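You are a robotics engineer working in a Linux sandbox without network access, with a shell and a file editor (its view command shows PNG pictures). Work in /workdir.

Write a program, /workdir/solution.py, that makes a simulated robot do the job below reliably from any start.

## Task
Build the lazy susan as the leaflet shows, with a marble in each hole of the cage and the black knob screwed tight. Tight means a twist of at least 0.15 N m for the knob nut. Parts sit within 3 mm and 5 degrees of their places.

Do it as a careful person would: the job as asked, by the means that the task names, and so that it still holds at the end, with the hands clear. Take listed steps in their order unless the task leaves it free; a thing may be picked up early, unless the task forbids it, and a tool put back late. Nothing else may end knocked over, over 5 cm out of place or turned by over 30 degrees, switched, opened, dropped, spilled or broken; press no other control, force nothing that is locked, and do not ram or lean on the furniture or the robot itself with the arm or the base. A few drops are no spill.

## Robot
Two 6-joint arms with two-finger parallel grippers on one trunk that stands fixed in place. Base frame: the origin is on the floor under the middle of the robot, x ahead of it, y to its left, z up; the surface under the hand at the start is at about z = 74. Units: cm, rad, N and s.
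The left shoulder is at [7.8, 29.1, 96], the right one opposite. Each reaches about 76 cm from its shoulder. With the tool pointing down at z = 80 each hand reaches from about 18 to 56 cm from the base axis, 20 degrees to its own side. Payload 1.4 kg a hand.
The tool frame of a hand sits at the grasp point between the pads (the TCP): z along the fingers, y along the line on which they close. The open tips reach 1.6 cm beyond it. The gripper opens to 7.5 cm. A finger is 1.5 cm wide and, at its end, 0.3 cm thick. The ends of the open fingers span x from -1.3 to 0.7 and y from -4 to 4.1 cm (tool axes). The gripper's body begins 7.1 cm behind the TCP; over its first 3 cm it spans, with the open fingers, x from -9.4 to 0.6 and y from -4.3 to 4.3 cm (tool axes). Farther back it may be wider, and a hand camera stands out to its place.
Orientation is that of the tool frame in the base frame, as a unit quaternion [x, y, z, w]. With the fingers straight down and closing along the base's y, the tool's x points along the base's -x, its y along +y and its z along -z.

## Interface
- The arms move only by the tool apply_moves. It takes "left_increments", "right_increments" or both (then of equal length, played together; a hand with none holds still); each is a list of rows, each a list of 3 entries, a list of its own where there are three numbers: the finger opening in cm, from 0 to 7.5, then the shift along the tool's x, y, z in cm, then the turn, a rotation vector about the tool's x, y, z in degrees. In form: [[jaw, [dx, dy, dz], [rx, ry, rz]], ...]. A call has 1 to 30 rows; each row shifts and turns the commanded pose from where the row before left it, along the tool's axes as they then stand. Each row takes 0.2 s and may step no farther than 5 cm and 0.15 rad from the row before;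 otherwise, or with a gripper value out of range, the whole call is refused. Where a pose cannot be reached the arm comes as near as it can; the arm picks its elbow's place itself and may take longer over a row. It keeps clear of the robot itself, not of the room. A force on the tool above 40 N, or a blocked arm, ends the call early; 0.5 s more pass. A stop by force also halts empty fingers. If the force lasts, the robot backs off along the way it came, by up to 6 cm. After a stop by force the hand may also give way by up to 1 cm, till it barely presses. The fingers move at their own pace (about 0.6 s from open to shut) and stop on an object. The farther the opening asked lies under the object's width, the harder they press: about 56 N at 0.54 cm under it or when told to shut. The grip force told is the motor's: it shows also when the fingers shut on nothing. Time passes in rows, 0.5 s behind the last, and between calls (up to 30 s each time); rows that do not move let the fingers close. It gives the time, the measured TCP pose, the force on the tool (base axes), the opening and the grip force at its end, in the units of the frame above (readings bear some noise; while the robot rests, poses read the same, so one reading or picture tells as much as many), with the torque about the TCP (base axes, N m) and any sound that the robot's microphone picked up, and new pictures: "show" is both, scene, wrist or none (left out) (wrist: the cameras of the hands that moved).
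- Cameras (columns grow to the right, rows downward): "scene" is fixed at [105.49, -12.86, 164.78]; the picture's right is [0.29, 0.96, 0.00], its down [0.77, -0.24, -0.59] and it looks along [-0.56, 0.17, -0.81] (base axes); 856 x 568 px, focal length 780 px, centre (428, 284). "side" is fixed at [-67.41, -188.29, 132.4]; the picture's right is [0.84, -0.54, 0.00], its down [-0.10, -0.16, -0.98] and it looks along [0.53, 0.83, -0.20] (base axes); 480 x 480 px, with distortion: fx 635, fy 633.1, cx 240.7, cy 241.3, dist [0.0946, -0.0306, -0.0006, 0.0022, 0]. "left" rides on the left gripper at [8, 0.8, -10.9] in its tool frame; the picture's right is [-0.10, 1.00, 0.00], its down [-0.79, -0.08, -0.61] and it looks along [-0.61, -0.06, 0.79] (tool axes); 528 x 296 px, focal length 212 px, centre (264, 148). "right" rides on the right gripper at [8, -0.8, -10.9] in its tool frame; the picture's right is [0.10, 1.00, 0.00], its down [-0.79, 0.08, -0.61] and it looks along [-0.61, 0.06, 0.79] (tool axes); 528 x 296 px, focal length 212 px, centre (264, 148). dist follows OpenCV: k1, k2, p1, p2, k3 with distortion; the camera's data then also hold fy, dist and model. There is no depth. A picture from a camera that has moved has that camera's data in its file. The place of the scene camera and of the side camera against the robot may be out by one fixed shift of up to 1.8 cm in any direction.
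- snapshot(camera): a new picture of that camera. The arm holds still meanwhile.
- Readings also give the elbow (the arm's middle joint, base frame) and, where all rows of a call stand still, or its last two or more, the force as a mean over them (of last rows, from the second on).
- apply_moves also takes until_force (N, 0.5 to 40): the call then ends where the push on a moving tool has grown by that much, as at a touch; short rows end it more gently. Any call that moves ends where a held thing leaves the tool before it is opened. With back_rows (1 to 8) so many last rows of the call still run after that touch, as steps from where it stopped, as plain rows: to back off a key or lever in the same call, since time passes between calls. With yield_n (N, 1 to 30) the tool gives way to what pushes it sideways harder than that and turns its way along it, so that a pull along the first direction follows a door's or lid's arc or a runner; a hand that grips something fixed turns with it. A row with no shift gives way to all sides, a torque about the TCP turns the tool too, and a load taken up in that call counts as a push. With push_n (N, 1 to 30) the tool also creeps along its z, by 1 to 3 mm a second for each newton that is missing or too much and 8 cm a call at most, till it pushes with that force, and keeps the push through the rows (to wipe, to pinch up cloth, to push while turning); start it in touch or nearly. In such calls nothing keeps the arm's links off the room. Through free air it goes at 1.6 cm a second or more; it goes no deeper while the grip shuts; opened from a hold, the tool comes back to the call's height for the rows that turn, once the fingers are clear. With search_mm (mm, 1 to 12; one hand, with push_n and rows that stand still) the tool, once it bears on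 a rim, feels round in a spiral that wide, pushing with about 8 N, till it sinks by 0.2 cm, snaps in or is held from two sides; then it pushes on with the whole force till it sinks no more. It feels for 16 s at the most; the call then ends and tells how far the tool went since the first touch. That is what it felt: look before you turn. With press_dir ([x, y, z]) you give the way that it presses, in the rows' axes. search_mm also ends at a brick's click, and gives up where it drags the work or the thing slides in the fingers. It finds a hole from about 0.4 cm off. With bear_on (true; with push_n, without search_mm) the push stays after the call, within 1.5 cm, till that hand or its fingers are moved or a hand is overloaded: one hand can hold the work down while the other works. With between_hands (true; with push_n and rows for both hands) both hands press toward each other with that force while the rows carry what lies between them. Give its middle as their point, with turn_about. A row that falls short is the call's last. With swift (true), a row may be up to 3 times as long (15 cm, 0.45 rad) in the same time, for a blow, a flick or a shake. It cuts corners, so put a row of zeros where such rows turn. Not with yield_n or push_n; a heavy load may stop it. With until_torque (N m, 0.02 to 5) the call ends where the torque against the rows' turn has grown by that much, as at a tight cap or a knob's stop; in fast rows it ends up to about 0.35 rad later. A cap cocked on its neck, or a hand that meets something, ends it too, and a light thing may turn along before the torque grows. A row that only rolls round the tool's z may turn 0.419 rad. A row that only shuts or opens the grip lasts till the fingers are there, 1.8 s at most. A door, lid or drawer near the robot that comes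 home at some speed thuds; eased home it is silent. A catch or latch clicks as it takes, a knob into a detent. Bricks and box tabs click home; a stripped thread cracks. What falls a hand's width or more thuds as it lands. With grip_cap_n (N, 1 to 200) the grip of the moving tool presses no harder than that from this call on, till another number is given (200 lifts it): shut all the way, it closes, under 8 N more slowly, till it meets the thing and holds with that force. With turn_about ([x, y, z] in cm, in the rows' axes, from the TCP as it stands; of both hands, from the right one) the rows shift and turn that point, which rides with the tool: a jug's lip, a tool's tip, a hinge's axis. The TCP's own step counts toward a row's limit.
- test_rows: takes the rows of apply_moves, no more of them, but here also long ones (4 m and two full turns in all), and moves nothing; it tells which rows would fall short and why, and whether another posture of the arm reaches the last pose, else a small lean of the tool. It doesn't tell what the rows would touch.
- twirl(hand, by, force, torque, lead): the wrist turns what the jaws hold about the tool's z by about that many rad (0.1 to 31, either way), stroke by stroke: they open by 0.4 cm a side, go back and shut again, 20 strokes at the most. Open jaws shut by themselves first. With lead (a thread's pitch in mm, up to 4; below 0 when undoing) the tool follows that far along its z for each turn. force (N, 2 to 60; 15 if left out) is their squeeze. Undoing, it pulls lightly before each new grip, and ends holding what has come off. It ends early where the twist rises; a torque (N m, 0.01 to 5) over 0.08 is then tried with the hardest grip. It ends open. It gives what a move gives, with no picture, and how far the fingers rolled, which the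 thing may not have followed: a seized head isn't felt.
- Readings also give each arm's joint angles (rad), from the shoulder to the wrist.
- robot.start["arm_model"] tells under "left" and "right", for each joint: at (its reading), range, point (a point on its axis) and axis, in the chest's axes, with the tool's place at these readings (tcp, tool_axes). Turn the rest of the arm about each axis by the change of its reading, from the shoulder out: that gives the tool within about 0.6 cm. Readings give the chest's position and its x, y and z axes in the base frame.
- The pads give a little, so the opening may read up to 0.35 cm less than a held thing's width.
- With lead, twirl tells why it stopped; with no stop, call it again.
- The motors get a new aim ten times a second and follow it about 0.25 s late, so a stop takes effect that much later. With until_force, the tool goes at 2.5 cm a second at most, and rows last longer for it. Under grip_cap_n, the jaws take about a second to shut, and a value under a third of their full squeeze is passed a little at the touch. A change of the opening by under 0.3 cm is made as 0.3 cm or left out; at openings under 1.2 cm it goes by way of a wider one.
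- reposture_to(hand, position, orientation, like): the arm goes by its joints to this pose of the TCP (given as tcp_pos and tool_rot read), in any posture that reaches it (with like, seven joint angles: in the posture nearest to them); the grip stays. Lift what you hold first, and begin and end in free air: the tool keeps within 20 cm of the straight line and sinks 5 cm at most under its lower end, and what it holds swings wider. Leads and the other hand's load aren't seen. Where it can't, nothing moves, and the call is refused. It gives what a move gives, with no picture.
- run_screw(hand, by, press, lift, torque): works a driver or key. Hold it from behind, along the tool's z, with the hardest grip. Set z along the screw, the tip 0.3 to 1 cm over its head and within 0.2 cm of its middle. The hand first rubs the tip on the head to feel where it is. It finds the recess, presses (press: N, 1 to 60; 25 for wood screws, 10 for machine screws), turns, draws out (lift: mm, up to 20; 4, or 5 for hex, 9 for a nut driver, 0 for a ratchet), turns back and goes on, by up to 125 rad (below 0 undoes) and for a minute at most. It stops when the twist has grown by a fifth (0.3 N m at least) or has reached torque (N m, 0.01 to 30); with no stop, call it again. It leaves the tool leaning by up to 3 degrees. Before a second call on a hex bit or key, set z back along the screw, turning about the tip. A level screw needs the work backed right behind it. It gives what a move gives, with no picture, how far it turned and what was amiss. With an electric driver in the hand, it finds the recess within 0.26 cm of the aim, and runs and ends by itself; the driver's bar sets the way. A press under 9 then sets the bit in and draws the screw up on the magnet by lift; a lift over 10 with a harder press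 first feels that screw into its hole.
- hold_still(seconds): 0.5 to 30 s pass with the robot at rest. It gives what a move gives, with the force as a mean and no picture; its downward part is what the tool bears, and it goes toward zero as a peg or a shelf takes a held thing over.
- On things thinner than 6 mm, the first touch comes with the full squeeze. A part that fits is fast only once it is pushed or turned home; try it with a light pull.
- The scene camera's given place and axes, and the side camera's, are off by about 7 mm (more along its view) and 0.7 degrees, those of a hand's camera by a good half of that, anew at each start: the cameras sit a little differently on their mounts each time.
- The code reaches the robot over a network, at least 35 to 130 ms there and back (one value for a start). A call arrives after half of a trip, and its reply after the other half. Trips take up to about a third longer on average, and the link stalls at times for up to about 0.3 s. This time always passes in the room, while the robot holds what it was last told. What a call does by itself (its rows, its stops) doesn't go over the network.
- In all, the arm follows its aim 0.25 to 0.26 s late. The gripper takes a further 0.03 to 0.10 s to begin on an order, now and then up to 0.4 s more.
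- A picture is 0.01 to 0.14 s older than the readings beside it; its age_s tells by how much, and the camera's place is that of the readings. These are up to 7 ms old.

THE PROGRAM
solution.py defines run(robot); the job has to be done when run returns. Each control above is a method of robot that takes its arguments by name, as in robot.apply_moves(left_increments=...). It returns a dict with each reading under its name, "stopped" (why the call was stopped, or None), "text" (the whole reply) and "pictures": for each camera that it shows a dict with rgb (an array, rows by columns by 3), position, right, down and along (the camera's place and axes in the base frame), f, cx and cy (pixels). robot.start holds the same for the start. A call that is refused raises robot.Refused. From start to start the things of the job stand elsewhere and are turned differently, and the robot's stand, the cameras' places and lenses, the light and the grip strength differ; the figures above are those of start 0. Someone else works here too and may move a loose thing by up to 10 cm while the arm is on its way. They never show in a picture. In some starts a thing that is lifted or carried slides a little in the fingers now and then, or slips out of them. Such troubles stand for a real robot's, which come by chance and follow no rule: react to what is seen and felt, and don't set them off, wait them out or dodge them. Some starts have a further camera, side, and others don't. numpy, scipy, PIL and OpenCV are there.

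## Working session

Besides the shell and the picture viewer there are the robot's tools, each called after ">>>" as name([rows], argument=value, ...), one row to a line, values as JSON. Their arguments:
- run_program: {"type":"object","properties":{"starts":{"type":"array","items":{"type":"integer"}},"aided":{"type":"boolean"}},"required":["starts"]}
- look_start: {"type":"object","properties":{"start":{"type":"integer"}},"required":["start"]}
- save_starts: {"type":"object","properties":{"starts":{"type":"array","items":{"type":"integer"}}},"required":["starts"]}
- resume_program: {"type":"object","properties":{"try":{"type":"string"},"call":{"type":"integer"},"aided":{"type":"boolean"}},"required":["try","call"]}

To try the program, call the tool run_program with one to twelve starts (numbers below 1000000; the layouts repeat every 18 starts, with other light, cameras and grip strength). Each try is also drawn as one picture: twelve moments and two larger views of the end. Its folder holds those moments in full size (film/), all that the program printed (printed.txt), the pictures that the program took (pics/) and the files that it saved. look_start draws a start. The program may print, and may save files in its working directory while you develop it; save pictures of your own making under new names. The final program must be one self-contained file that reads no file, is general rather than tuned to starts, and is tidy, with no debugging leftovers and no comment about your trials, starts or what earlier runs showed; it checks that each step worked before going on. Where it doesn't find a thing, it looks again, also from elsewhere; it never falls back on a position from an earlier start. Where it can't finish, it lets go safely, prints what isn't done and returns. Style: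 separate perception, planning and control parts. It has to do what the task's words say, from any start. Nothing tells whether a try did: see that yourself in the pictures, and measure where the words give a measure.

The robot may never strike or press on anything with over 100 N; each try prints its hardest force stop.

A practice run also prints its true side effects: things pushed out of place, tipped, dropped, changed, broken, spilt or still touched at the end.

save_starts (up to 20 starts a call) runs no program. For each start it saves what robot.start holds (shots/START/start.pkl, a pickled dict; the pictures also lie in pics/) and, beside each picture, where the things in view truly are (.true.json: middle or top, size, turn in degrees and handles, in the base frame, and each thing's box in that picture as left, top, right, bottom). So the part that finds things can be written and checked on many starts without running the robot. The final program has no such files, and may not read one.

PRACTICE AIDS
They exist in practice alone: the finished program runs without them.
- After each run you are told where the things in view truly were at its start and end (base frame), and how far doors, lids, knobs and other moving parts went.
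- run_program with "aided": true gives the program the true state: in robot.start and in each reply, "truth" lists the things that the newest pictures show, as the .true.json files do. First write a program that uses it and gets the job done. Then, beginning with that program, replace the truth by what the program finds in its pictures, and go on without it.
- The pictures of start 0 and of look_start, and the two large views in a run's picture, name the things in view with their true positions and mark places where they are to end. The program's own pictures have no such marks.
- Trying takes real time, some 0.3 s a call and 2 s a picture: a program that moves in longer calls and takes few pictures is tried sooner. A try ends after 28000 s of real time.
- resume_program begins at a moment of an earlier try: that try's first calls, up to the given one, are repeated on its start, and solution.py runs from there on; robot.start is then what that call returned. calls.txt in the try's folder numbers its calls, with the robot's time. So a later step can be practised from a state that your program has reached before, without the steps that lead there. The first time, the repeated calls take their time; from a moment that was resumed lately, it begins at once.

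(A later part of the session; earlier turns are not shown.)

View /workdir/runs/056_start9003/film.png

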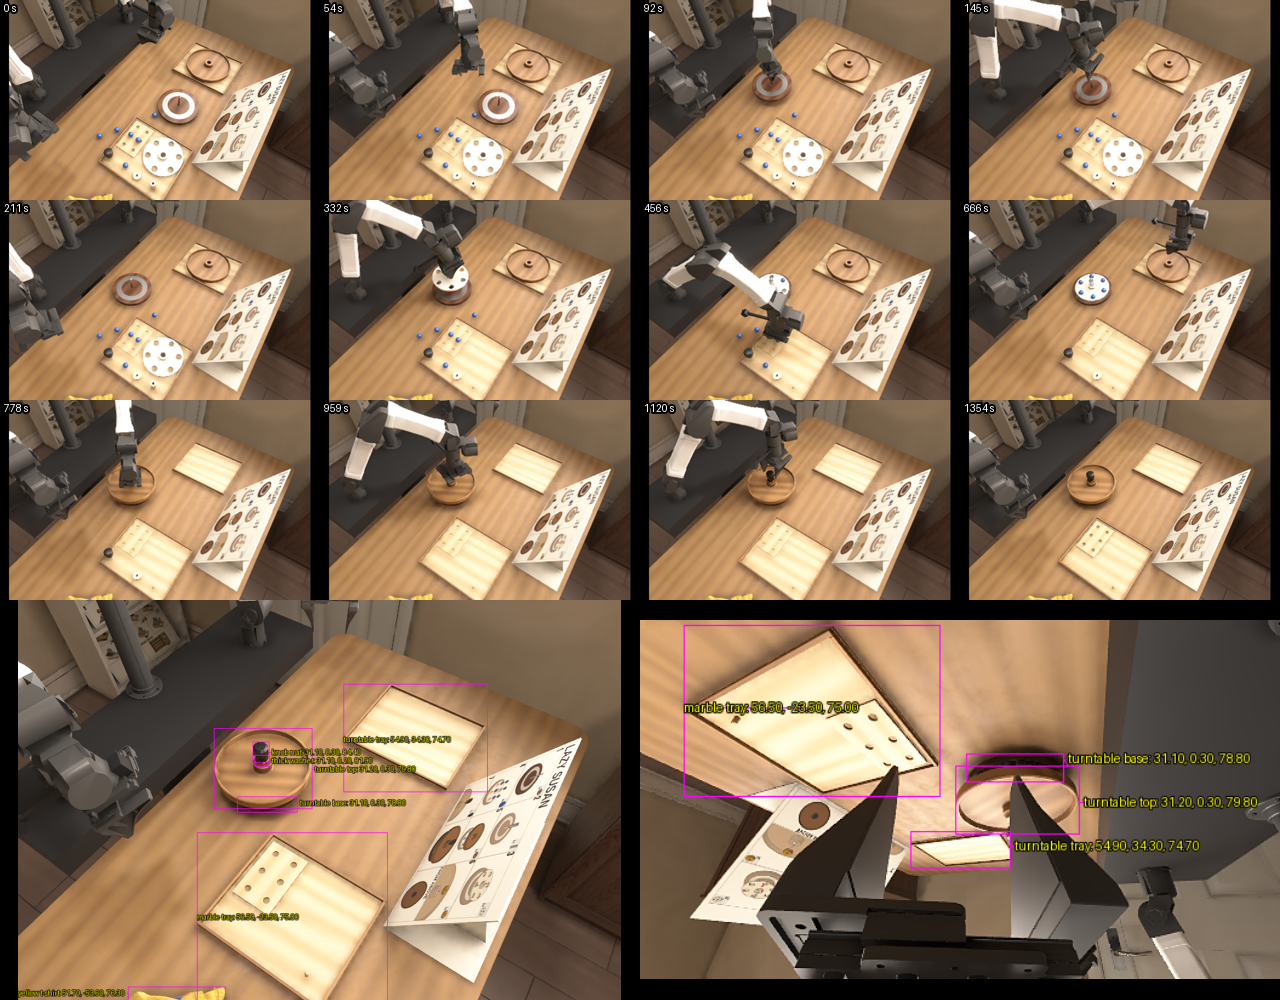

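>>> run_program(starts=[9013,9014,9015,9016,9017,9018,123457,234568,345679,456790,567901,678912])

```text
start 9013: the program ran to its end; ended at 1255 s after 761 calls; force stops 0; side effects: none; picture: runs/057_start9013/film.png
truly, at the start (base frame, cm): turntable base middle [50.5, 0.2, 78.8], turned -21.0 degrees; bush middle [65.5, -37.0, 77.3], turned -90.0 degrees; marble cage middle [62.0, -25.0, 75.6], turned -90.0 degrees; marble middle [50.5, -20.0, 75.9], turned -180.0 degrees; marble middle [39.8, -16.2, 75.1], turned 140.0 degrees; marble middle [44.3, -28.2, 76.2], turned -108.0 degrees; marble middle [48.7, -10.2, 75.1], turned -6.0 degrees; marble middle [39.4, -26.5, 75.1], turned -95.0 degrees; marble middle [35.6, -30.9, 75.1], turned -141.0 degrees; turntable top middle [55.0, 27.0, 76.2], turned -88.0 degrees; thick washer middle [58.0, -37.0, 75.0], turned -90.0 degrees; knob nut middle [51.4, -37.0, 76.6], turned 21.0 degrees; yellow t-shirt middle [51.7, -58.6, 76.3], its own corners (two of the hem, then the upper outer ends) [[53.7, -67.5, 74.2], [59.6, -60.5, 75.5], [60.5, -53.1, 75.1], [41.6, -62.1, 74.1]], the middle of its top edge [55.0, -47.9, 75.4], 24% lying open; turntable tray middle [55.0, 27.0, 74.7], turned -88.0 degrees; marble tray middle [56.5, -28.5, 75.0], turned -90.0 degrees
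truly, at the end (base frame, cm): turntable base middle [31.2, -1.7, 78.8], turned -21.0 degrees; bush middle [31.2, -1.7, 78.7], turned -27.0 degrees; marble cage middle [31.2, -1.6, 77.1], turned -46.0 degrees; marble middle [35.5, -6.0, 77.1], turned 163.0 degrees; marble middle [29.5, -7.5, 77.1], turned -178.0 degrees; marble middle [27.0, 2.9, 77.1], turned -37.0 degrees; marble middle [37.2, -0.1, 77.1], turned 10.0 degrees; marble middle [25.1, -3.0, 77.1], turned -77.0 degrees; marble middle [32.9, 4.4, 77.1], turned -87.0 degrees; turntable top middle [31.2, -1.6, 79.8], turned -138.0 degrees; thick washer middle [31.2, -1.7, 81.9], turned -33.0 degrees; knob nut middle [31.2, -1.7, 84.4], turned 39.0 degrees; turntable tray middle [55.0, 27.0, 74.7], turned -88.0 degrees; marble tray middle [56.5, -28.5, 75.0], turned -90.0 degrees; yellow t-shirt middle [51.7, -58.6, 76.3], its own corners (two of the hem, then the upper outer ends) [[53.7, -67.5, 74.2], [59.6, -60.5, 75.5], [60.5, -53.1, 75.1], [41.6, -62.1, 74.1]], the middle of its top edge [55.0, -47.9, 75.4], 24% lying open
The lazy susan is built.

start 9014: the program ran to its end; ended at 1333 s after 769 calls; force stops 0; side effects: none; picture: runs/057_start9014/film.png
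truly, at the start (base frame, cm): turntable base middle [54.3, -11.7, 78.8], turned -1.0 degrees; bush middle [65.5, -47.0, 77.3], turned -90.0 degrees; marble cage middle [62.0, -35.0, 75.6], turned -90.0 degrees; marble middle [39.4, -28.2, 75.1], turned -153.0 degrees; marble middle [48.7, -28.9, 76.2], turned 113.0 degrees; marble middle [32.5, -38.9, 75.1], turned -158.0 degrees; marble middle [39.6, -33.0, 75.1], turned 42.0 degrees; marble middle [48.2, -34.0, 76.2], turned -144.0 degrees; marble middle [32.4, -43.8, 75.1], turned -68.0 degrees; turntable top middle [52.5, 13.8, 76.2], turned -87.0 degrees; thick washer middle [58.0, -47.0, 75.0], turned -90.0 degrees; knob nut middle [47.4, -44.9, 76.6], turned -88.0 degrees; turntable tray middle [52.5, 13.8, 74.7], turned -87.0 degrees; yellow t-shirt middle [51.7, -68.7, 76.3], its own corners (two of the hem, then the upper outer ends) [[53.7, -77.5, 74.2], [59.6, -70.5, 75.5], [60.5, -63.1, 75.1], [41.6, -72.1, 74.1]], the middle of its top edge [55.0, -57.9, 75.4], 24% lying open; marble tray middle [56.5, -38.5, 75.0], turned -90.0 degrees
truly, at the end (base frame, cm): turntable base middle [28.2, -2.9, 78.8], turned 0.0 degrees; bush middle [28.2, -2.8, 78.7], turned -33.0 degrees; marble cage middle [28.2, -2.8, 77.0], turned -36.0 degrees; marble middle [23.1, 0.9, 77.1], turned -152.0 degrees; marble middle [33.9, -0.3, 77.1], turned -120.0 degrees; marble middle [27.6, -9.0, 77.1], turned -129.0 degrees; marble middle [33.3, -6.5, 77.1], turned 162.0 degrees; marble middle [28.9, 3.5, 77.1], turned -103.0 degrees; marble middle [22.6, -5.2, 77.1], turned 26.0 degrees; turntable top middle [28.1, -2.8, 79.8], turned -124.0 degrees; thick washer middle [28.2, -2.8, 81.9], turned -25.0 degrees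; knob nut middle [28.2, -2.9, 84.4], turned 33.0 degrees; marble tray middle [56.5, -38.5, 75.0], turned -90.0 degrees; turntable tray middle [52.5, 13.8, 74.7], turned -87.0 degrees
The lazy susan is built.

start 9015: the program ran to its end; ended at 1379 s after 817 calls; force stops 0; side effects: none; picture: runs/057_start9015/film.png
truly, at the start (base frame, cm): turntable base middle [54.2, -16.6, 78.8], turned -3.0 degrees; bush middle [65.5, -52.0, 77.3], turned -90.0 degrees; marble cage middle [62.0, -40.0, 75.6], turned -90.0 degrees; marble middle [45.9, -23.2, 75.1], turned -13.0 degrees; marble middle [43.6, -40.6, 76.2], turned 92.0 degrees; marble middle [50.4, -48.6, 75.7], turned 150.0 degrees; marble middle [39.7, -31.7, 75.1], turned 27.0 degrees; marble middle [48.1, -34.3, 76.2], turned -59.0 degrees; marble middle [47.3, -53.8, 75.7], turned -130.0 degrees; turntable top middle [54.6, 12.5, 76.2], turned 148.0 degrees; thick washer middle [58.0, -52.0, 75.0], turned -90.0 degrees; knob nut middle [37.6, -44.0, 76.0], turned -135.0 degrees; turntable tray middle [56.6, 12.6, 74.7], turned -89.0 degrees; marble tray middle [56.5, -43.5, 75.0], turned -90.0 degrees; yellow t-shirt middle [51.7, -73.7, 76.3], its own corners (two of the hem, then the upper outer ends) [[53.7, -82.5, 74.2], [59.6, -75.5, 75.5], [60.5, -68.1, 75.1], [41.6, -77.1, 74.1]], the middle of its top edge [55.0, -62.9, 75.4], 24% lying open
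truly, at the end (base frame, cm): turntable base middle [29.5, -1.5, 78.8], turned -4.0 degrees; bush middle [29.5, -1.5, 78.7], turned -23.0 degrees; marble cage middle [29.6, -1.5, 77.0], turned -30.0 degrees; marble middle [29.5, 4.9, 77.1], turned 35.0 degrees; marble middle [24.3, -4.5, 77.1], turned 115.0 degrees; marble middle [29.5, -7.6, 77.1], turned -116.0 degrees; marble middle [34.9, 1.7, 77.1], turned 77.0 degrees; marble middle [34.8, -4.6, 77.1], turned -15.0 degrees; marble middle [24.1, 1.7, 77.1], turned -121.0 degrees; turntable top middle [29.5, -1.5, 79.8], turned 112.0 degrees; thick washer middle [29.5, -1.5, 81.9], turned -20.0 degrees; knob nut middle [29.5, -1.5, 84.4], turned -61.0 degrees; marble tray middle [56.5, -43.5, 75.0], turned -90.0 degrees; turntable tray middle [56.6, 12.7, 74.7], turned -89.0 degrees
The lazy susan is built.

start 9016: the program ran to its end; ended at 1335 s after 804 calls; force stops 0; side effects: none; picture: runs/057_start9016/film.png
truly, at the start (base frame, cm): turntable base middle [58.1, 5.6, 78.8], turned -168.0 degrees; bush middle [65.5, -32.0, 77.3], turned -90.0 degrees; marble cage middle [62.0, -20.0, 75.6], turned -90.0 degrees; marble middle [47.3, -5.1, 75.1], turned 142.0 degrees; marble middle [43.7, -20.2, 76.2], turned 94.0 degrees; marble middle [51.0, -29.5, 75.7], turned 66.0 degrees; marble middle [39.7, -12.5, 75.1], turned 52.0 degrees; marble middle [46.3, -15.6, 76.2], turned -49.0 degrees; marble middle [31.1, -26.6, 75.1], turned 113.0 degrees; turntable top middle [54.6, 32.5, 76.2], turned -90.0 degrees; thick washer middle [58.0, -32.0, 75.0], turned -90.0 degrees; knob nut middle [49.1, -34.0, 76.6], turned 90.0 degrees; yellow t-shirt middle [51.7, -53.7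, 76.3], its own corners (two of the hem, then the upper outer ends) [[53.7, -62.5, 74.2], [59.6, -55.5, 75.5], [60.5, -48.1, 75.1], [41.6, -57.1, 74.1]], the middle of its top edge [55.0, -42.9, 75.4], 24% lying open; turntable tray middle [54.6, 32.5, 74.7], turned -90.0 degrees; marble tray middle [56.5, -23.5, 75.0], turned -90.0 degrees
truly, at the end (base frame, cm): turntable base middle [30.9, -0.2, 78.8], turned -170.0 degrees; bush middle [30.9, -0.2, 78.7], turned -34.0 degrees; marble cage middle [31.0, -0.1, 77.0], turned -50.0 degrees; marble middle [35.1, -4.8, 77.1], turned 71.0 degrees; marble middle [24.8, -1.3, 77.1], turned 90.0 degrees; marble middle [33.1, 5.6, 77.1], turned 60.0 degrees; marble middle [37.1, 0.9, 77.1], turned 85.0 degrees; marble middle [27.0, 4.7, 77.1], turned 20.0 degrees; marble middle [28.9, -5.9, 77.1], turned 165.0 degrees; turntable top middle [30.9, -0.1, 79.8], turned -144.0 degrees; thick washer middle [30.9, -0.2, 81.9], turned -55.0 degrees; knob nut middle [30.9, -0.2, 84.4], turned 166.0 degrees; turntable tray middle [54.6, 32.5, 74.7], turned -90.0 degrees; marble tray middle [56.5, -23.5, 75.0], turned -90.0 degrees; yellow t-shirt middle [51.7, -53.7, 76.3], its own corners (two of the hem, then the upper outer ends) [[53.7, -62.5, 74.2], [59.6, -55.5, 75.5], [60.5, -48.1, 75.1], [41.6, -57.1, 74.1]], the middle of its top edge [55.0, -42.9, 75.4], 24% lying open
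The lazy susan is built.

start 9017: the program ran to its end; ended at 1288 s after 738 calls; force stops 0; side effects: none; picture: runs/057_start9017/film.png
truly, at the start (base frame, cm): turntable base middle [49.8, -3.1, 78.8], turned 39.0 degrees; bush middle [65.5, -42.0, 77.3], turned -90.0 degrees; marble cage middle [62.0, -30.0, 75.6], turned -90.0 degrees; marble middle [50.5, -25.0, 75.9], turned 180.0 degrees; marble middle [50.5, -29.8, 75.9], turned 180.0 degrees; marble middle [50.3, -37.9, 75.7], turned -91.0 degrees; marble middle [45.7, -25.0, 75.9], turned 180.0 degrees; marble middle [45.7, -29.8, 75.9], turned 180.0 degrees; marble middle [45.9, -41.4, 75.7], turned -11.0 degrees; turntable top middle [54.6, 27.4, 76.2], turned -81.0 degrees; thick washer middle [58.0, -42.0, 75.0], turned -90.0 degrees; knob nut middle [39.8, -36.9, 76.0], turned 120.0 degrees; yellow t-shirt middle [51.7, -63.7, 76.3], its own corners (two of the hem, then the upper outer ends) [[53.7, -72.5, 74.2], [59.6, -65.5, 75.5], [60.5, -58.1, 75.1], [41.6, -67.1, 74.1]], the middle of its top edge [55.0, -52.9, 75.4], 24% lying open; marble tray middle [56.5, -33.5, 75.0], turned -90.0 degrees; turntable tray middle [54.6, 27.4, 74.7], turned -81.0 degrees
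truly, at the end (base frame, cm): turntable base middle [32.4, -0.6, 78.8], turned 39.0 degrees; bush middle [32.5, -0.6, 78.7], turned -27.0 degrees; marble cage middle [32.5, -0.5, 77.0], turned -40.0 degrees; marble middle [37.3, -4.4, 77.1], turned 168.0 degrees; marble middle [27.7, 3.6, 77.1], turned -121.0 degrees; marble middle [31.4, -6.7, 77.1], turned -22.0 degrees; marble middle [38.4, 1.6, 77.1], turned -175.0 degrees; marble middle [33.6, 5.7, 77.1], turned -126.0 degrees; marble middle [26.7, -2.6, 77.1], turned 32.0 degrees; turntable top middle [32.5, -0.5, 79.8], turned -127.0 degrees; thick washer middle [32.5, -0.6, 81.9], turned -26.0 degrees; knob nut middle [32.4, -0.6, 84.4], turned -52.0 degrees; turntable tray middle [54.6, 27.4, 74.7], turned -81.0 degrees; marble tray middle [56.5, -33.5, 75.0], turned -90.0 degrees; yellow t-shirt middle [51.7, -63.7, 76.3], its own corners (two of the hem, then the upper outer ends) [[53.7, -72.5, 74.2], [59.6, -65.5, 75.5], [60.5, -58.1, 75.1], [41.6, -67.1, 74.1]], the middle of its top edge [55.0, -52.9, 75.4], 24% lying open
The lazy susan is built.

start 9018: the program ran to its end; ended at 1229 s after 736 calls; force stops 0; side effects: none; picture: runs/057_start9018/film.png
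truly, at the start (base frame, cm): turntable base middle [58.5, 1.1, 78.8], turned 116.0 degrees; bush middle [65.5, -37.0, 77.3], turned -90.0 degrees; marble cage middle [62.0, -25.0, 75.6], turned -90.0 degrees; marble middle [39.0, -21.0, 75.1], turned -37.0 degrees; marble middle [50.5, -24.8, 75.9], turned 180.0 degrees; marble middle [46.9, -29.3, 76.2], turned 177.0 degrees; marble middle [46.3, -8.0, 75.1], turned -118.0 degrees; marble middle [45.7, -20.0, 75.9], turned 170.0 degrees; marble middle [37.2, -30.7, 75.1], turned 83.0 degrees; turntable top middle [54.4, 31.0, 76.2], turned -80.0 degrees; thick washer middle [58.0, -37.0, 75.0], turned -90.0 degrees; knob nut middle [44.1, -36.5, 76.6], turned 71.0 degrees; turntable tray middle [54.4, 31.0, 74.7], turned -80.0 degrees; yellow t-shirt middle [51.7, -58.7, 76.3], its own corners (two of the hem, then the upper outer ends) [[53.7, -67.5, 74.2], [59.6, -60.5, 75.5], [60.5, -53.1, 75.1], [41.6, -62.1, 74.1]], the middle of its top edge [55.0, -47.9, 75.4], 24% lying open; marble tray middle [56.5, -28.5, 75.0], turned -90.0 degrees
truly, at the end (base frame, cm): turntable base middle [32.1, -1.6, 78.8], turned 116.0 degrees; bush middle [32.2, -1.5, 78.7], turned -32.0 degrees; marble cage middle [32.2, -1.5, 77.0], turned -47.0 degrees; marble middle [36.5, -5.9, 77.1], turned -14.0 degrees; marble middle [27.8, 3.0, 77.1], turned -128.0 degrees; marble middle [30.3, -7.4, 77.1], turned 23.0 degrees; marble middle [26.3, -2.8, 77.1], turned -123.0 degrees; marble middle [38.3, -0.1, 77.1], turned 176.0 degrees; marble middle [34.1, 4.5, 77.1], turned 137.0 degrees; turntable top middle [32.2, -1.5, 79.8], turned -134.0 degrees; thick washer middle [32.2, -1.5, 81.9], turned -17.0 degrees; knob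 nut middle [32.1, -1.6, 84.4], turned 119.0 degrees; turntable tray middle [54.4, 31.0, 74.7], turned -80.0 degrees; marble tray middle [56.5, -28.5, 75.0], turned -90.0 degrees; yellow t-shirt middle [51.7, -58.7, 76.3], its own corners (two of the hem, then the upper outer ends) [[53.7, -67.5, 74.2], [59.6, -60.5, 75.5], [60.5, -53.1, 75.1], [41.6, -62.1, 74.1]], the middle of its top edge [55.0, -47.9, 75.4], 24% lying open
The lazy susan is built.

start 123457: the program ran to its end; ended at 1303 s after 775 calls; force stops 0; side effects: none; picture: runs/057_start123457/film.png
truly, at the start (base frame, cm): turntable base middle [50.5, 0.2, 78.8], turned -21.0 degrees; bush middle [65.5, -37.0, 77.3], turned -90.0 degrees; marble cage middle [62.0, -25.0, 75.6], turned -90.0 degrees; marble middle [50.5, -20.0, 75.9], turned -180.0 degrees; marble middle [39.8, -16.2, 75.1], turned 140.0 degrees; marble middle [44.3, -28.2, 76.2], turned -108.0 degrees; marble middle [48.7, -10.3, 75.1], turned -6.0 degrees; marble middle [39.4, -26.5, 75.1], turned -95.0 degrees; marble middle [35.5, -30.9, 75.1], turned -141.0 degrees; turntable top middle [55.0, 27.0, 76.2], turned -88.0 degrees; thick washer middle [58.0, -37.0, 75.0], turned -90.0 degrees; knob nut middle [51.4, -37.0, 76.6], turned 20.0 degrees; turntable tray middle [55.0, 27.0, 74.7], turned -88.0 degrees; yellow t-shirt middle [51.7, -58.7, 76.3], its own corners (two of the hem, then the upper outer ends) [[53.7, -67.5, 74.2], [59.6, -60.5, 75.5], [60.5, -53.1, 75.1], [41.6, -62.1, 74.1]], the middle of its top edge [55.0, -47.9, 75.4], 24% lying open; marble tray middle [56.5, -28.5, 75.0], turned -90.0 degrees
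truly, at the end (base frame, cm): turntable base middle [29.3, 0.7, 78.8], turned -24.0 degrees; bush middle [29.4, 0.7, 78.7], turned -30.0 degrees; marble cage middle [29.4, 0.7, 77.0], turned -46.0 degrees; marble middle [25.1, 5.2, 77.1], turned -167.0 degrees; marble middle [27.6, -5.1, 77.1], turned -97.0 degrees; marble middle [33.7, -3.8, 77.1], turned -71.0 degrees; marble middle [23.4, -0.7, 77.1], turned 8.0 degrees; marble middle [35.4, 2.1, 77.1], turned -57.0 degrees; marble middle [31.3, 6.6, 77.1], turned -72.0 degrees; turntable top middle [29.4, 0.6, 79.8], turned -141.0 degrees; thick washer middle [29.4, 0.7, 81.9], turned -32.0 degrees; knob nut middle [29.3, 0.7, 84.4], turned 143.0 degrees; marble tray middle [56.4, -28.6, 75.0], turned -90.0 degrees; turntable tray middle [55.0, 27.0, 74.7], turned -88.0 degrees; yellow t-shirt middle [51.7, -58.7, 76.3], its own corners (two of the hem, then the upper outer ends) [[53.7, -67.5, 74.2], [59.6, -60.5, 75.5], [60.5, -53.1, 75.1], [41.6, -62.1, 74.1]], the middle of its top edge [55.0, -47.9, 75.4], 24% lying open
Trying again: the fingers met something beside the marble.
The lazy susan is built.

start 234568: the program ran to its end; ended at 1249 s after 724 calls; force stops 0; side effects: none; picture: runs/057_start234568/film.png
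truly, at the start (base frame, cm): turntable base middle [47.4, -6.3, 78.8], turned -161.0 degrees; bush middle [65.5, -42.0, 77.3], turned -90.0 degrees; marble cage middle [62.0, -30.0, 75.6], turned -90.0 degrees; marble middle [50.5, -25.0, 75.9], turned 180.0 degrees; marble middle [36.2, -21.3, 75.1], turned 49.0 degrees; marble middle [39.3, -40.2, 75.1], turned 164.0 degrees; marble middle [39.2, -27.2, 75.1], turned -65.0 degrees; marble middle [48.6, -29.2, 76.2], turned 110.0 degrees; marble middle [50.5, -34.6, 75.9], turned 27.0 degrees; turntable top middle [55.1, 27.1, 76.2], turned -88.0 degrees; thick washer middle [58.0, -42.0, 75.0], turned -90.0 degrees; knob nut middle [51.0, -44.0, 76.6], turned 149.0 degrees; yellow t-shirt middle [51.7, -63.7, 76.3], its own corners (two of the hem, then the upper outer ends) [[53.7, -72.5, 74.2], [59.6, -65.5, 75.5], [60.5, -58.1, 75.1], [41.6, -67.1, 74.1]], the middle of its top edge [55.0, -52.9, 75.4], 24% lying open; turntable tray middle [55.1, 27.1, 74.7], turned -88.0 degrees; marble tray middle [56.5, -33.5, 75.0], turned -90.0 degrees
truly, at the end (base frame, cm): turntable base middle [30.3, 0.0, 78.8], turned -161.0 degrees; bush middle [30.3, 0.0, 78.7], turned -26.0 degrees; marble cage middle [30.3, 0.0, 77.1], turned -39.0 degrees; marble middle [25.6, 4.1, 77.1], turned -172.0 degrees; marble middle [36.3, 2.2, 77.1], turned 118.0 degrees; marble middle [24.5, -2.0, 77.1], turned -153.0 degrees; marble middle [29.3, -6.0, 77.1], turned 6.0 degrees; marble middle [31.4, 6.2, 77.1], turned 179.0 degrees; marble middle [35.1, -3.9, 77.1], turned 12.0 degrees; turntable top middle [30.3, 0.0, 79.8], turned -138.0 degrees; thick washer middle [30.4, 0.0, 81.9], turned -26.0 degrees; knob nut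 middle [30.3, 0.0, 84.4], turned -122.0 degrees; turntable tray middle [55.2, 27.1, 74.7], turned -88.0 degrees; marble tray middle [56.5, -33.6, 75.0], turned -90.0 degrees; yellow t-shirt middle [51.7, -63.7, 76.3], its own corners (two of the hem, then the upper outer ends) [[53.7, -72.5, 74.2], [59.6, -65.5, 75.5], [60.5, -58.1, 75.1], [41.6, -67.1, 74.1]], the middle of its top edge [55.0, -52.9, 75.4], 24% lying open
The lazy susan is built.

start 345679: the program ran to its end; ended at 1267 s after 750 calls; force stops 0; side effects: none; picture: runs/057_start345679/film.png
truly, at the start (base frame, cm): turntable base middle [59.2, 4.8, 78.8], turned -167.0 degrees; bush middle [65.5, -32.0, 77.3], turned -90.0 degrees; marble cage middle [62.0, -20.0, 75.6], turned -90.0 degrees; marble middle [50.5, -15.0, 75.9], turned 180.0 degrees; marble middle [50.5, -19.8, 75.9], turned 180.0 degrees; marble middle [50.5, -24.6, 75.9], turned 180.0 degrees; marble middle [46.0, -12.9, 76.2], turned -93.0 degrees; marble middle [39.3, -19.2, 75.1], turned 152.0 degrees; marble middle [39.5, -24.1, 75.1], turned -76.0 degrees; turntable top middle [56.7, 34.6, 76.2], turned -89.0 degrees; thick washer middle [58.0, -32.0, 75.0], turned -90.0 degrees; knob nut middle [45.8, -32.3, 76.6], turned 3.0 degrees; yellow t-shirt middle [51.7, -53.7, 76.3], its own corners (two of the hem, then the upper outer ends) [[53.7, -62.5, 74.2], [59.6, -55.5, 75.5], [60.5, -48.1, 75.1], [41.6, -57.1, 74.1]], the middle of its top edge [55.0, -42.9, 75.4], 24% lying open; turntable tray middle [56.7, 34.6, 74.7], turned -89.0 degrees; marble tray middle [56.5, -23.5, 75.0], turned -90.0 degrees
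truly, at the end (base frame, cm): turntable base middle [31.8, 0.5, 78.8], turned -172.0 degrees; bush middle [31.8, 0.6, 78.7], turned -41.0 degrees; marble cage middle [31.8, 0.6, 77.0], turned -53.0 degrees; marble middle [37.9, 1.3, 77.1], turned -147.0 degrees; marble middle [28.0, 5.6, 77.1], turned -136.0 degrees; marble middle [35.5, -4.4, 77.1], turned 177.0 degrees; marble middle [29.3, -5.1, 77.1], turned -50.0 degrees; marble middle [25.7, -0.2, 77.1], turned 156.0 degrees; marble middle [34.1, 6.3, 77.1], turned -56.0 degrees; turntable top middle [31.9, 0.5, 79.8], turned -148.0 degrees; thick washer middle [31.8, 0.5, 81.9], turned -58.0 degrees; knob nut middle [31.8, 0.5, 84.4], turned 10.0 degrees; turntable tray middle [56.7, 34.6, 74.7], turned -89.0 degrees; marble tray middle [56.5, -23.5, 75.0], turned -90.0 degrees; yellow t-shirt middle [51.7, -53.7, 76.3], its own corners (two of the hem, then the upper outer ends) [[53.7, -62.5, 74.2], [59.6, -55.5, 75.5], [60.5, -48.1, 75.1], [41.6, -57.1, 74.1]], the middle of its top edge [55.0, -42.9, 75.4], 24% lying open
The lazy susan is built.

start 456790: the program ran to its end; ended at 1314 s after 792 calls; force stops 0; side effects: none; picture: runs/057_start456790/film.png
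truly, at the start (base frame, cm): turntable base middle [57.5, -4.9, 78.8], turned -87.0 degrees; bush middle [65.5, -42.0, 77.3], turned -90.0 degrees; marble cage middle [62.0, -30.0, 75.6], turned -90.0 degrees; marble middle [50.5, -25.0, 75.9], turned 180.0 degrees; marble middle [50.5, -29.8, 75.9], turned 180.0 degrees; marble middle [31.3, -34.4, 75.1], turned -133.0 degrees; marble middle [39.7, -28.3, 75.1], turned 171.0 degrees; marble middle [45.7, -25.0, 75.9], turned 17.0 degrees; marble middle [48.2, -47.4, 75.1], turned 77.0 degrees; turntable top middle [54.9, 27.2, 76.2], turned -84.0 degrees; thick washer middle [58.0, -42.0, 75.0], turned -90.0 degrees; knob nut middle [43.9, -39.1, 76.6], turned -5.0 degrees; yellow t-shirt middle [51.7, -63.7, 76.3], its own corners (two of the hem, then the upper outer ends) [[53.7, -72.5, 74.2], [59.6, -65.5, 75.5], [60.5, -58.1, 75.1], [41.6, -67.1, 74.1]], the middle of its top edge [55.0, -52.9, 75.4], 24% lying open; turntable tray middle [54.9, 27.2, 74.7], turned -84.0 degrees; marble tray middle [56.5, -33.5, 75.0], turned -90.0 degrees
truly, at the end (base frame, cm): turntable base middle [28.4, 1.2, 78.8], turned -86.0 degrees; bush middle [28.4, 1.3, 78.7], turned -23.0 degrees; marble cage middle [28.4, 1.3, 77.1], turned -37.0 degrees; marble middle [33.4, -2.5, 77.1], turned 173.0 degrees; marble middle [23.5, 5.0, 77.1], turned -119.0 degrees; marble middle [27.7, -4.7, 77.1], turned -48.0 degrees; marble middle [34.0, 3.8, 77.1], turned -114.0 degrees; marble middle [29.2, 7.5, 77.1], turned 36.0 degrees; marble middle [22.7, -1.2, 77.1], turned -170.0 degrees; turntable top middle [28.4, 1.3, 79.8], turned -130.0 degrees; thick washer middle [28.4, 1.2, 81.9], turned -25.0 degrees; knob nut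 middle [28.4, 1.2, 84.4], turned 34.0 degrees; marble tray middle [56.5, -33.5, 75.0], turned -90.0 degrees; turntable tray middle [54.9, 27.2, 74.7], turned -84.0 degrees
The lazy susan is built.

start 567901: the program ran to its end; ended at 1463 s after 824 calls; force stops 0; side effects: none; picture: runs/057_start567901/film.png
truly, at the start (base frame, cm): turntable base middle [57.0, -15.5, 78.8], turned -13.0 degrees; bush middle [65.5, -52.0, 77.3], turned -90.0 degrees; marble cage middle [62.0, -40.0, 75.6], turned -90.0 degrees; marble middle [46.5, -34.7, 76.2], turned 140.0 degrees; marble middle [50.5, -39.8, 75.9], turned 180.0 degrees; marble middle [26.8, -47.5, 75.1], turned -53.0 degrees; marble middle [39.6, -31.2, 75.1], turned 158.0 degrees; marble middle [27.0, -34.2, 75.1], turned 49.0 degrees; marble middle [45.6, -46.5, 76.2], turned 98.0 degrees; turntable top middle [54.4, 12.7, 76.2], turned -94.0 degrees; thick washer middle [58.0, -52.0, 75.0], turned -90.0 degrees; knob nut middle [41.5, -57.1, 76.0], turned 119.0 degrees; turntable tray middle [54.4, 12.7, 74.7], turned -94.0 degrees
truly, at the end (base frame, cm): turntable base middle [30.5, -5.5, 78.8], turned -14.0 degrees; bush middle [30.6, -5.4, 78.7], turned -32.0 degrees; marble cage middle [30.6, -5.4, 77.0], turned -34.0 degrees; marble middle [25.1, -8.1, 77.1], turned 152.0 degrees; marble middle [35.7, -8.9, 77.1], turned -129.0 degrees; marble middle [31.0, 0.8, 77.1], turned 40.0 degrees; marble middle [36.3, -2.7, 77.1], turned -141.0 degrees; marble middle [30.3, -11.5, 77.1], turned 69.0 degrees; marble middle [25.5, -1.8, 77.1], turned 177.0 degrees; turntable top middle [30.6, -5.5, 79.8], turned -131.0 degrees; thick washer middle [30.6, -5.5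, 81.9], turned -23.0 degrees; knob nut middle [30.5, -5.5, 84.4], turned -79.0 degrees; marble tray middle [56.5, -43.5, 75.0], turned -90.0 degrees; turntable tray middle [54.4, 12.7, 74.7], turned -94.0 degrees
Trying again: the bush slipped out of the fingers.
The lazy susan is built.

start 678912: the program ran to its end; ended at 1298 s after 800 calls; force stops 0; side effects: none; picture: runs/057_start678912/film.png
truly, at the start (base frame, cm): turntable base middle [48.9, -0.5, 78.8], turned 87.0 degrees; bush middle [65.5, -37.0, 77.3], turned -90.0 degrees; marble cage middle [62.0, -25.0, 75.6], turned -90.0 degrees; marble middle [47.2, -18.4, 76.2], turned 60.0 degrees; marble middle [39.5, -24.5, 75.1], turned 52.0 degrees; marble middle [43.7, -33.7, 75.7], turned -77.0 degrees; marble middle [39.4, -16.9, 75.1], turned -1.0 degrees; marble middle [45.7, -24.8, 75.9], turned -180.0 degrees; marble middle [50.9, -38.8, 75.7], turned 109.0 degrees; turntable top middle [54.4, 31.2, 76.2], turned -94.0 degrees; thick washer middle [58.0, -37.0, 75.0], turned -90.0 degrees; knob nut middle [36.1, -42.3, 76.0], turned -118.0 degrees; yellow t-shirt middle [51.7, -58.6, 76.3], its own corners (two of the hem, then the upper outer ends) [[53.7, -67.5, 74.2], [59.6, -60.5, 75.5], [60.5, -53.1, 75.1], [41.6, -62.1, 74.1]], the middle of its top edge [55.0, -47.9, 75.4], 24% lying open; turntable tray middle [54.4, 31.2, 74.7], turned -94.0 degrees; marble tray middle [56.5, -28.5, 75.0], turned -90.0 degrees
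truly, at the end (base frame, cm): turntable base middle [30.8, 0.1, 78.8], turned 88.0 degrees; bush middle [30.9, 0.1, 78.7], turned -40.0 degrees; marble cage middle [30.9, 0.1, 77.0], turned -45.0 degrees; marble middle [37.0, 1.7, 77.1], turned 28.0 degrees; marble middle [29.3, -5.9, 77.1], turned 104.0 degrees; marble middle [24.9, -1.4, 77.1], turned -57.0 degrees; marble middle [32.6, 6.2, 77.1], turned -46.0 degrees; marble middle [26.6, 4.6, 77.1], turned -110.0 degrees; marble middle [35.3, -4.4, 77.1], turned 54.0 degrees; turntable top middle [30.9, 0.1, 79.8], turned -148.0 degrees; thick washer middle [30.9, 0.1, 81.9], turned -33.0 degrees; knob nut middle [30.8, 0.1, 84.4], turned -25.0 degrees; turntable tray middle [54.4, 31.2, 74.7], turned -94.0 degrees; marble tray middle [56.5, -28.5, 75.0], turned -90.0 degrees; yellow t-shirt middle [51.7, -58.6, 76.3], its own corners (two of the hem, then the upper outer ends) [[53.7, -67.5, 74.2], [59.6, -60.5, 75.5], [60.5, -53.1, 75.1], [41.6, -62.1, 74.1]], the middle of its top edge [55.0, -47.9, 75.4], 24% lying open
The lazy susan is built.
```

```bash
cd /workdir; cmp solution.py final_d.py && cmp solution.py runs/057_start678912/solution.py && echo "delivered file == tried file"; grep -n '^import\|^from' solution.py; grep -n -i 'truth\|pickle\|debug\|trial\|start [0-9]\|[^._a-z]open(' solution.py; cat runs/05[67]_*/printed.txt | sort | uniq -c
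```

```text
delivered file == tried file
6:from collections import namedtuple
7:from copy import copy
8:from itertools import islice
10:import cv2
11:import numpy as np
12:from scipy.spatial.transform import Rotation
1235:    def open(self, opening):
     24 The lazy susan is built.
      1 Trying again: the bush slipped out of the fingers.
      1 Trying again: the fingers met something beside the marble.
```

View /workdir/runs/057_start567901/film.png

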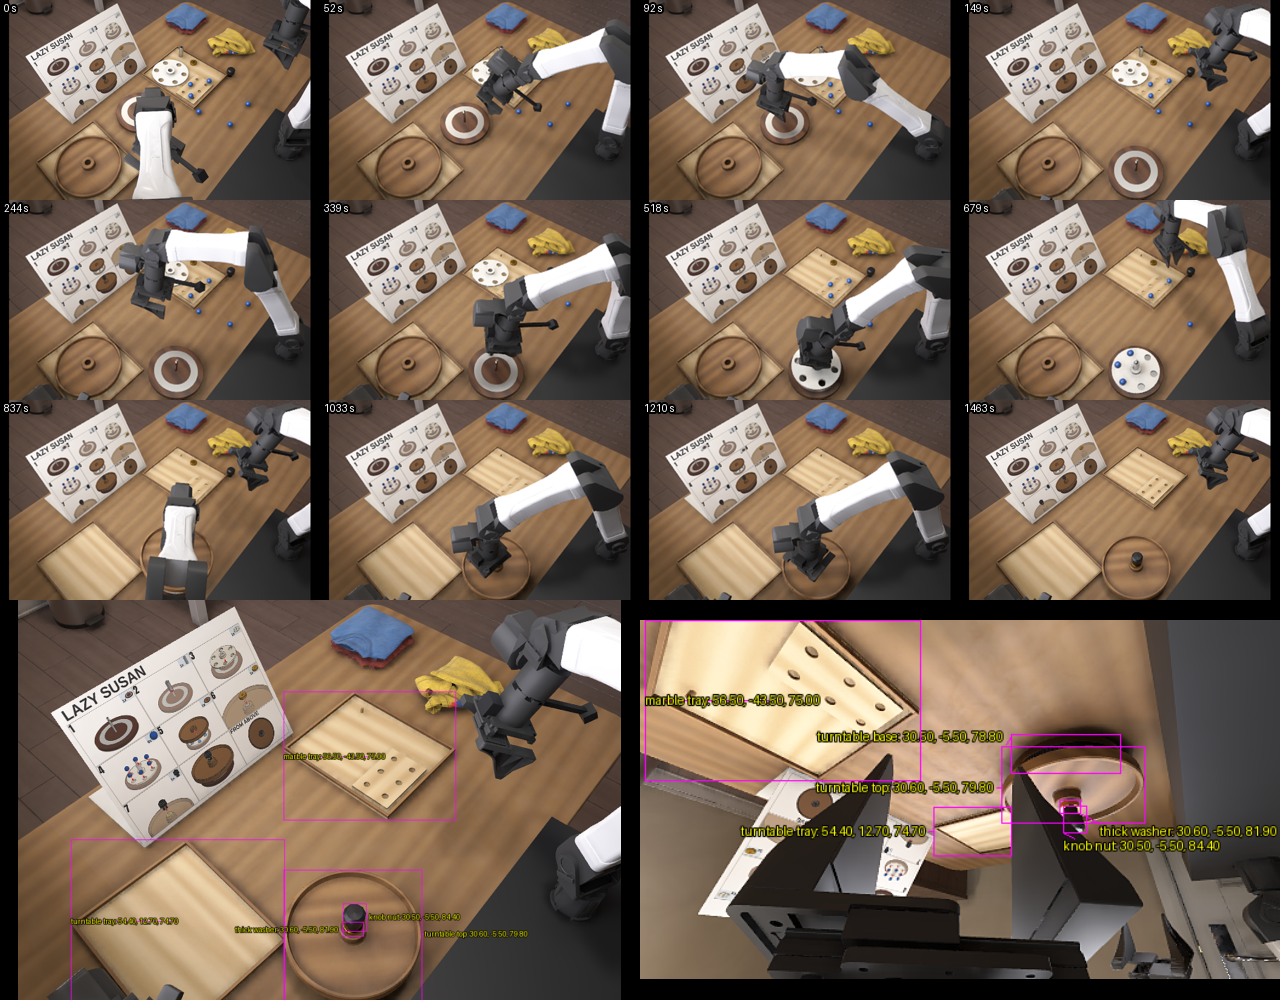

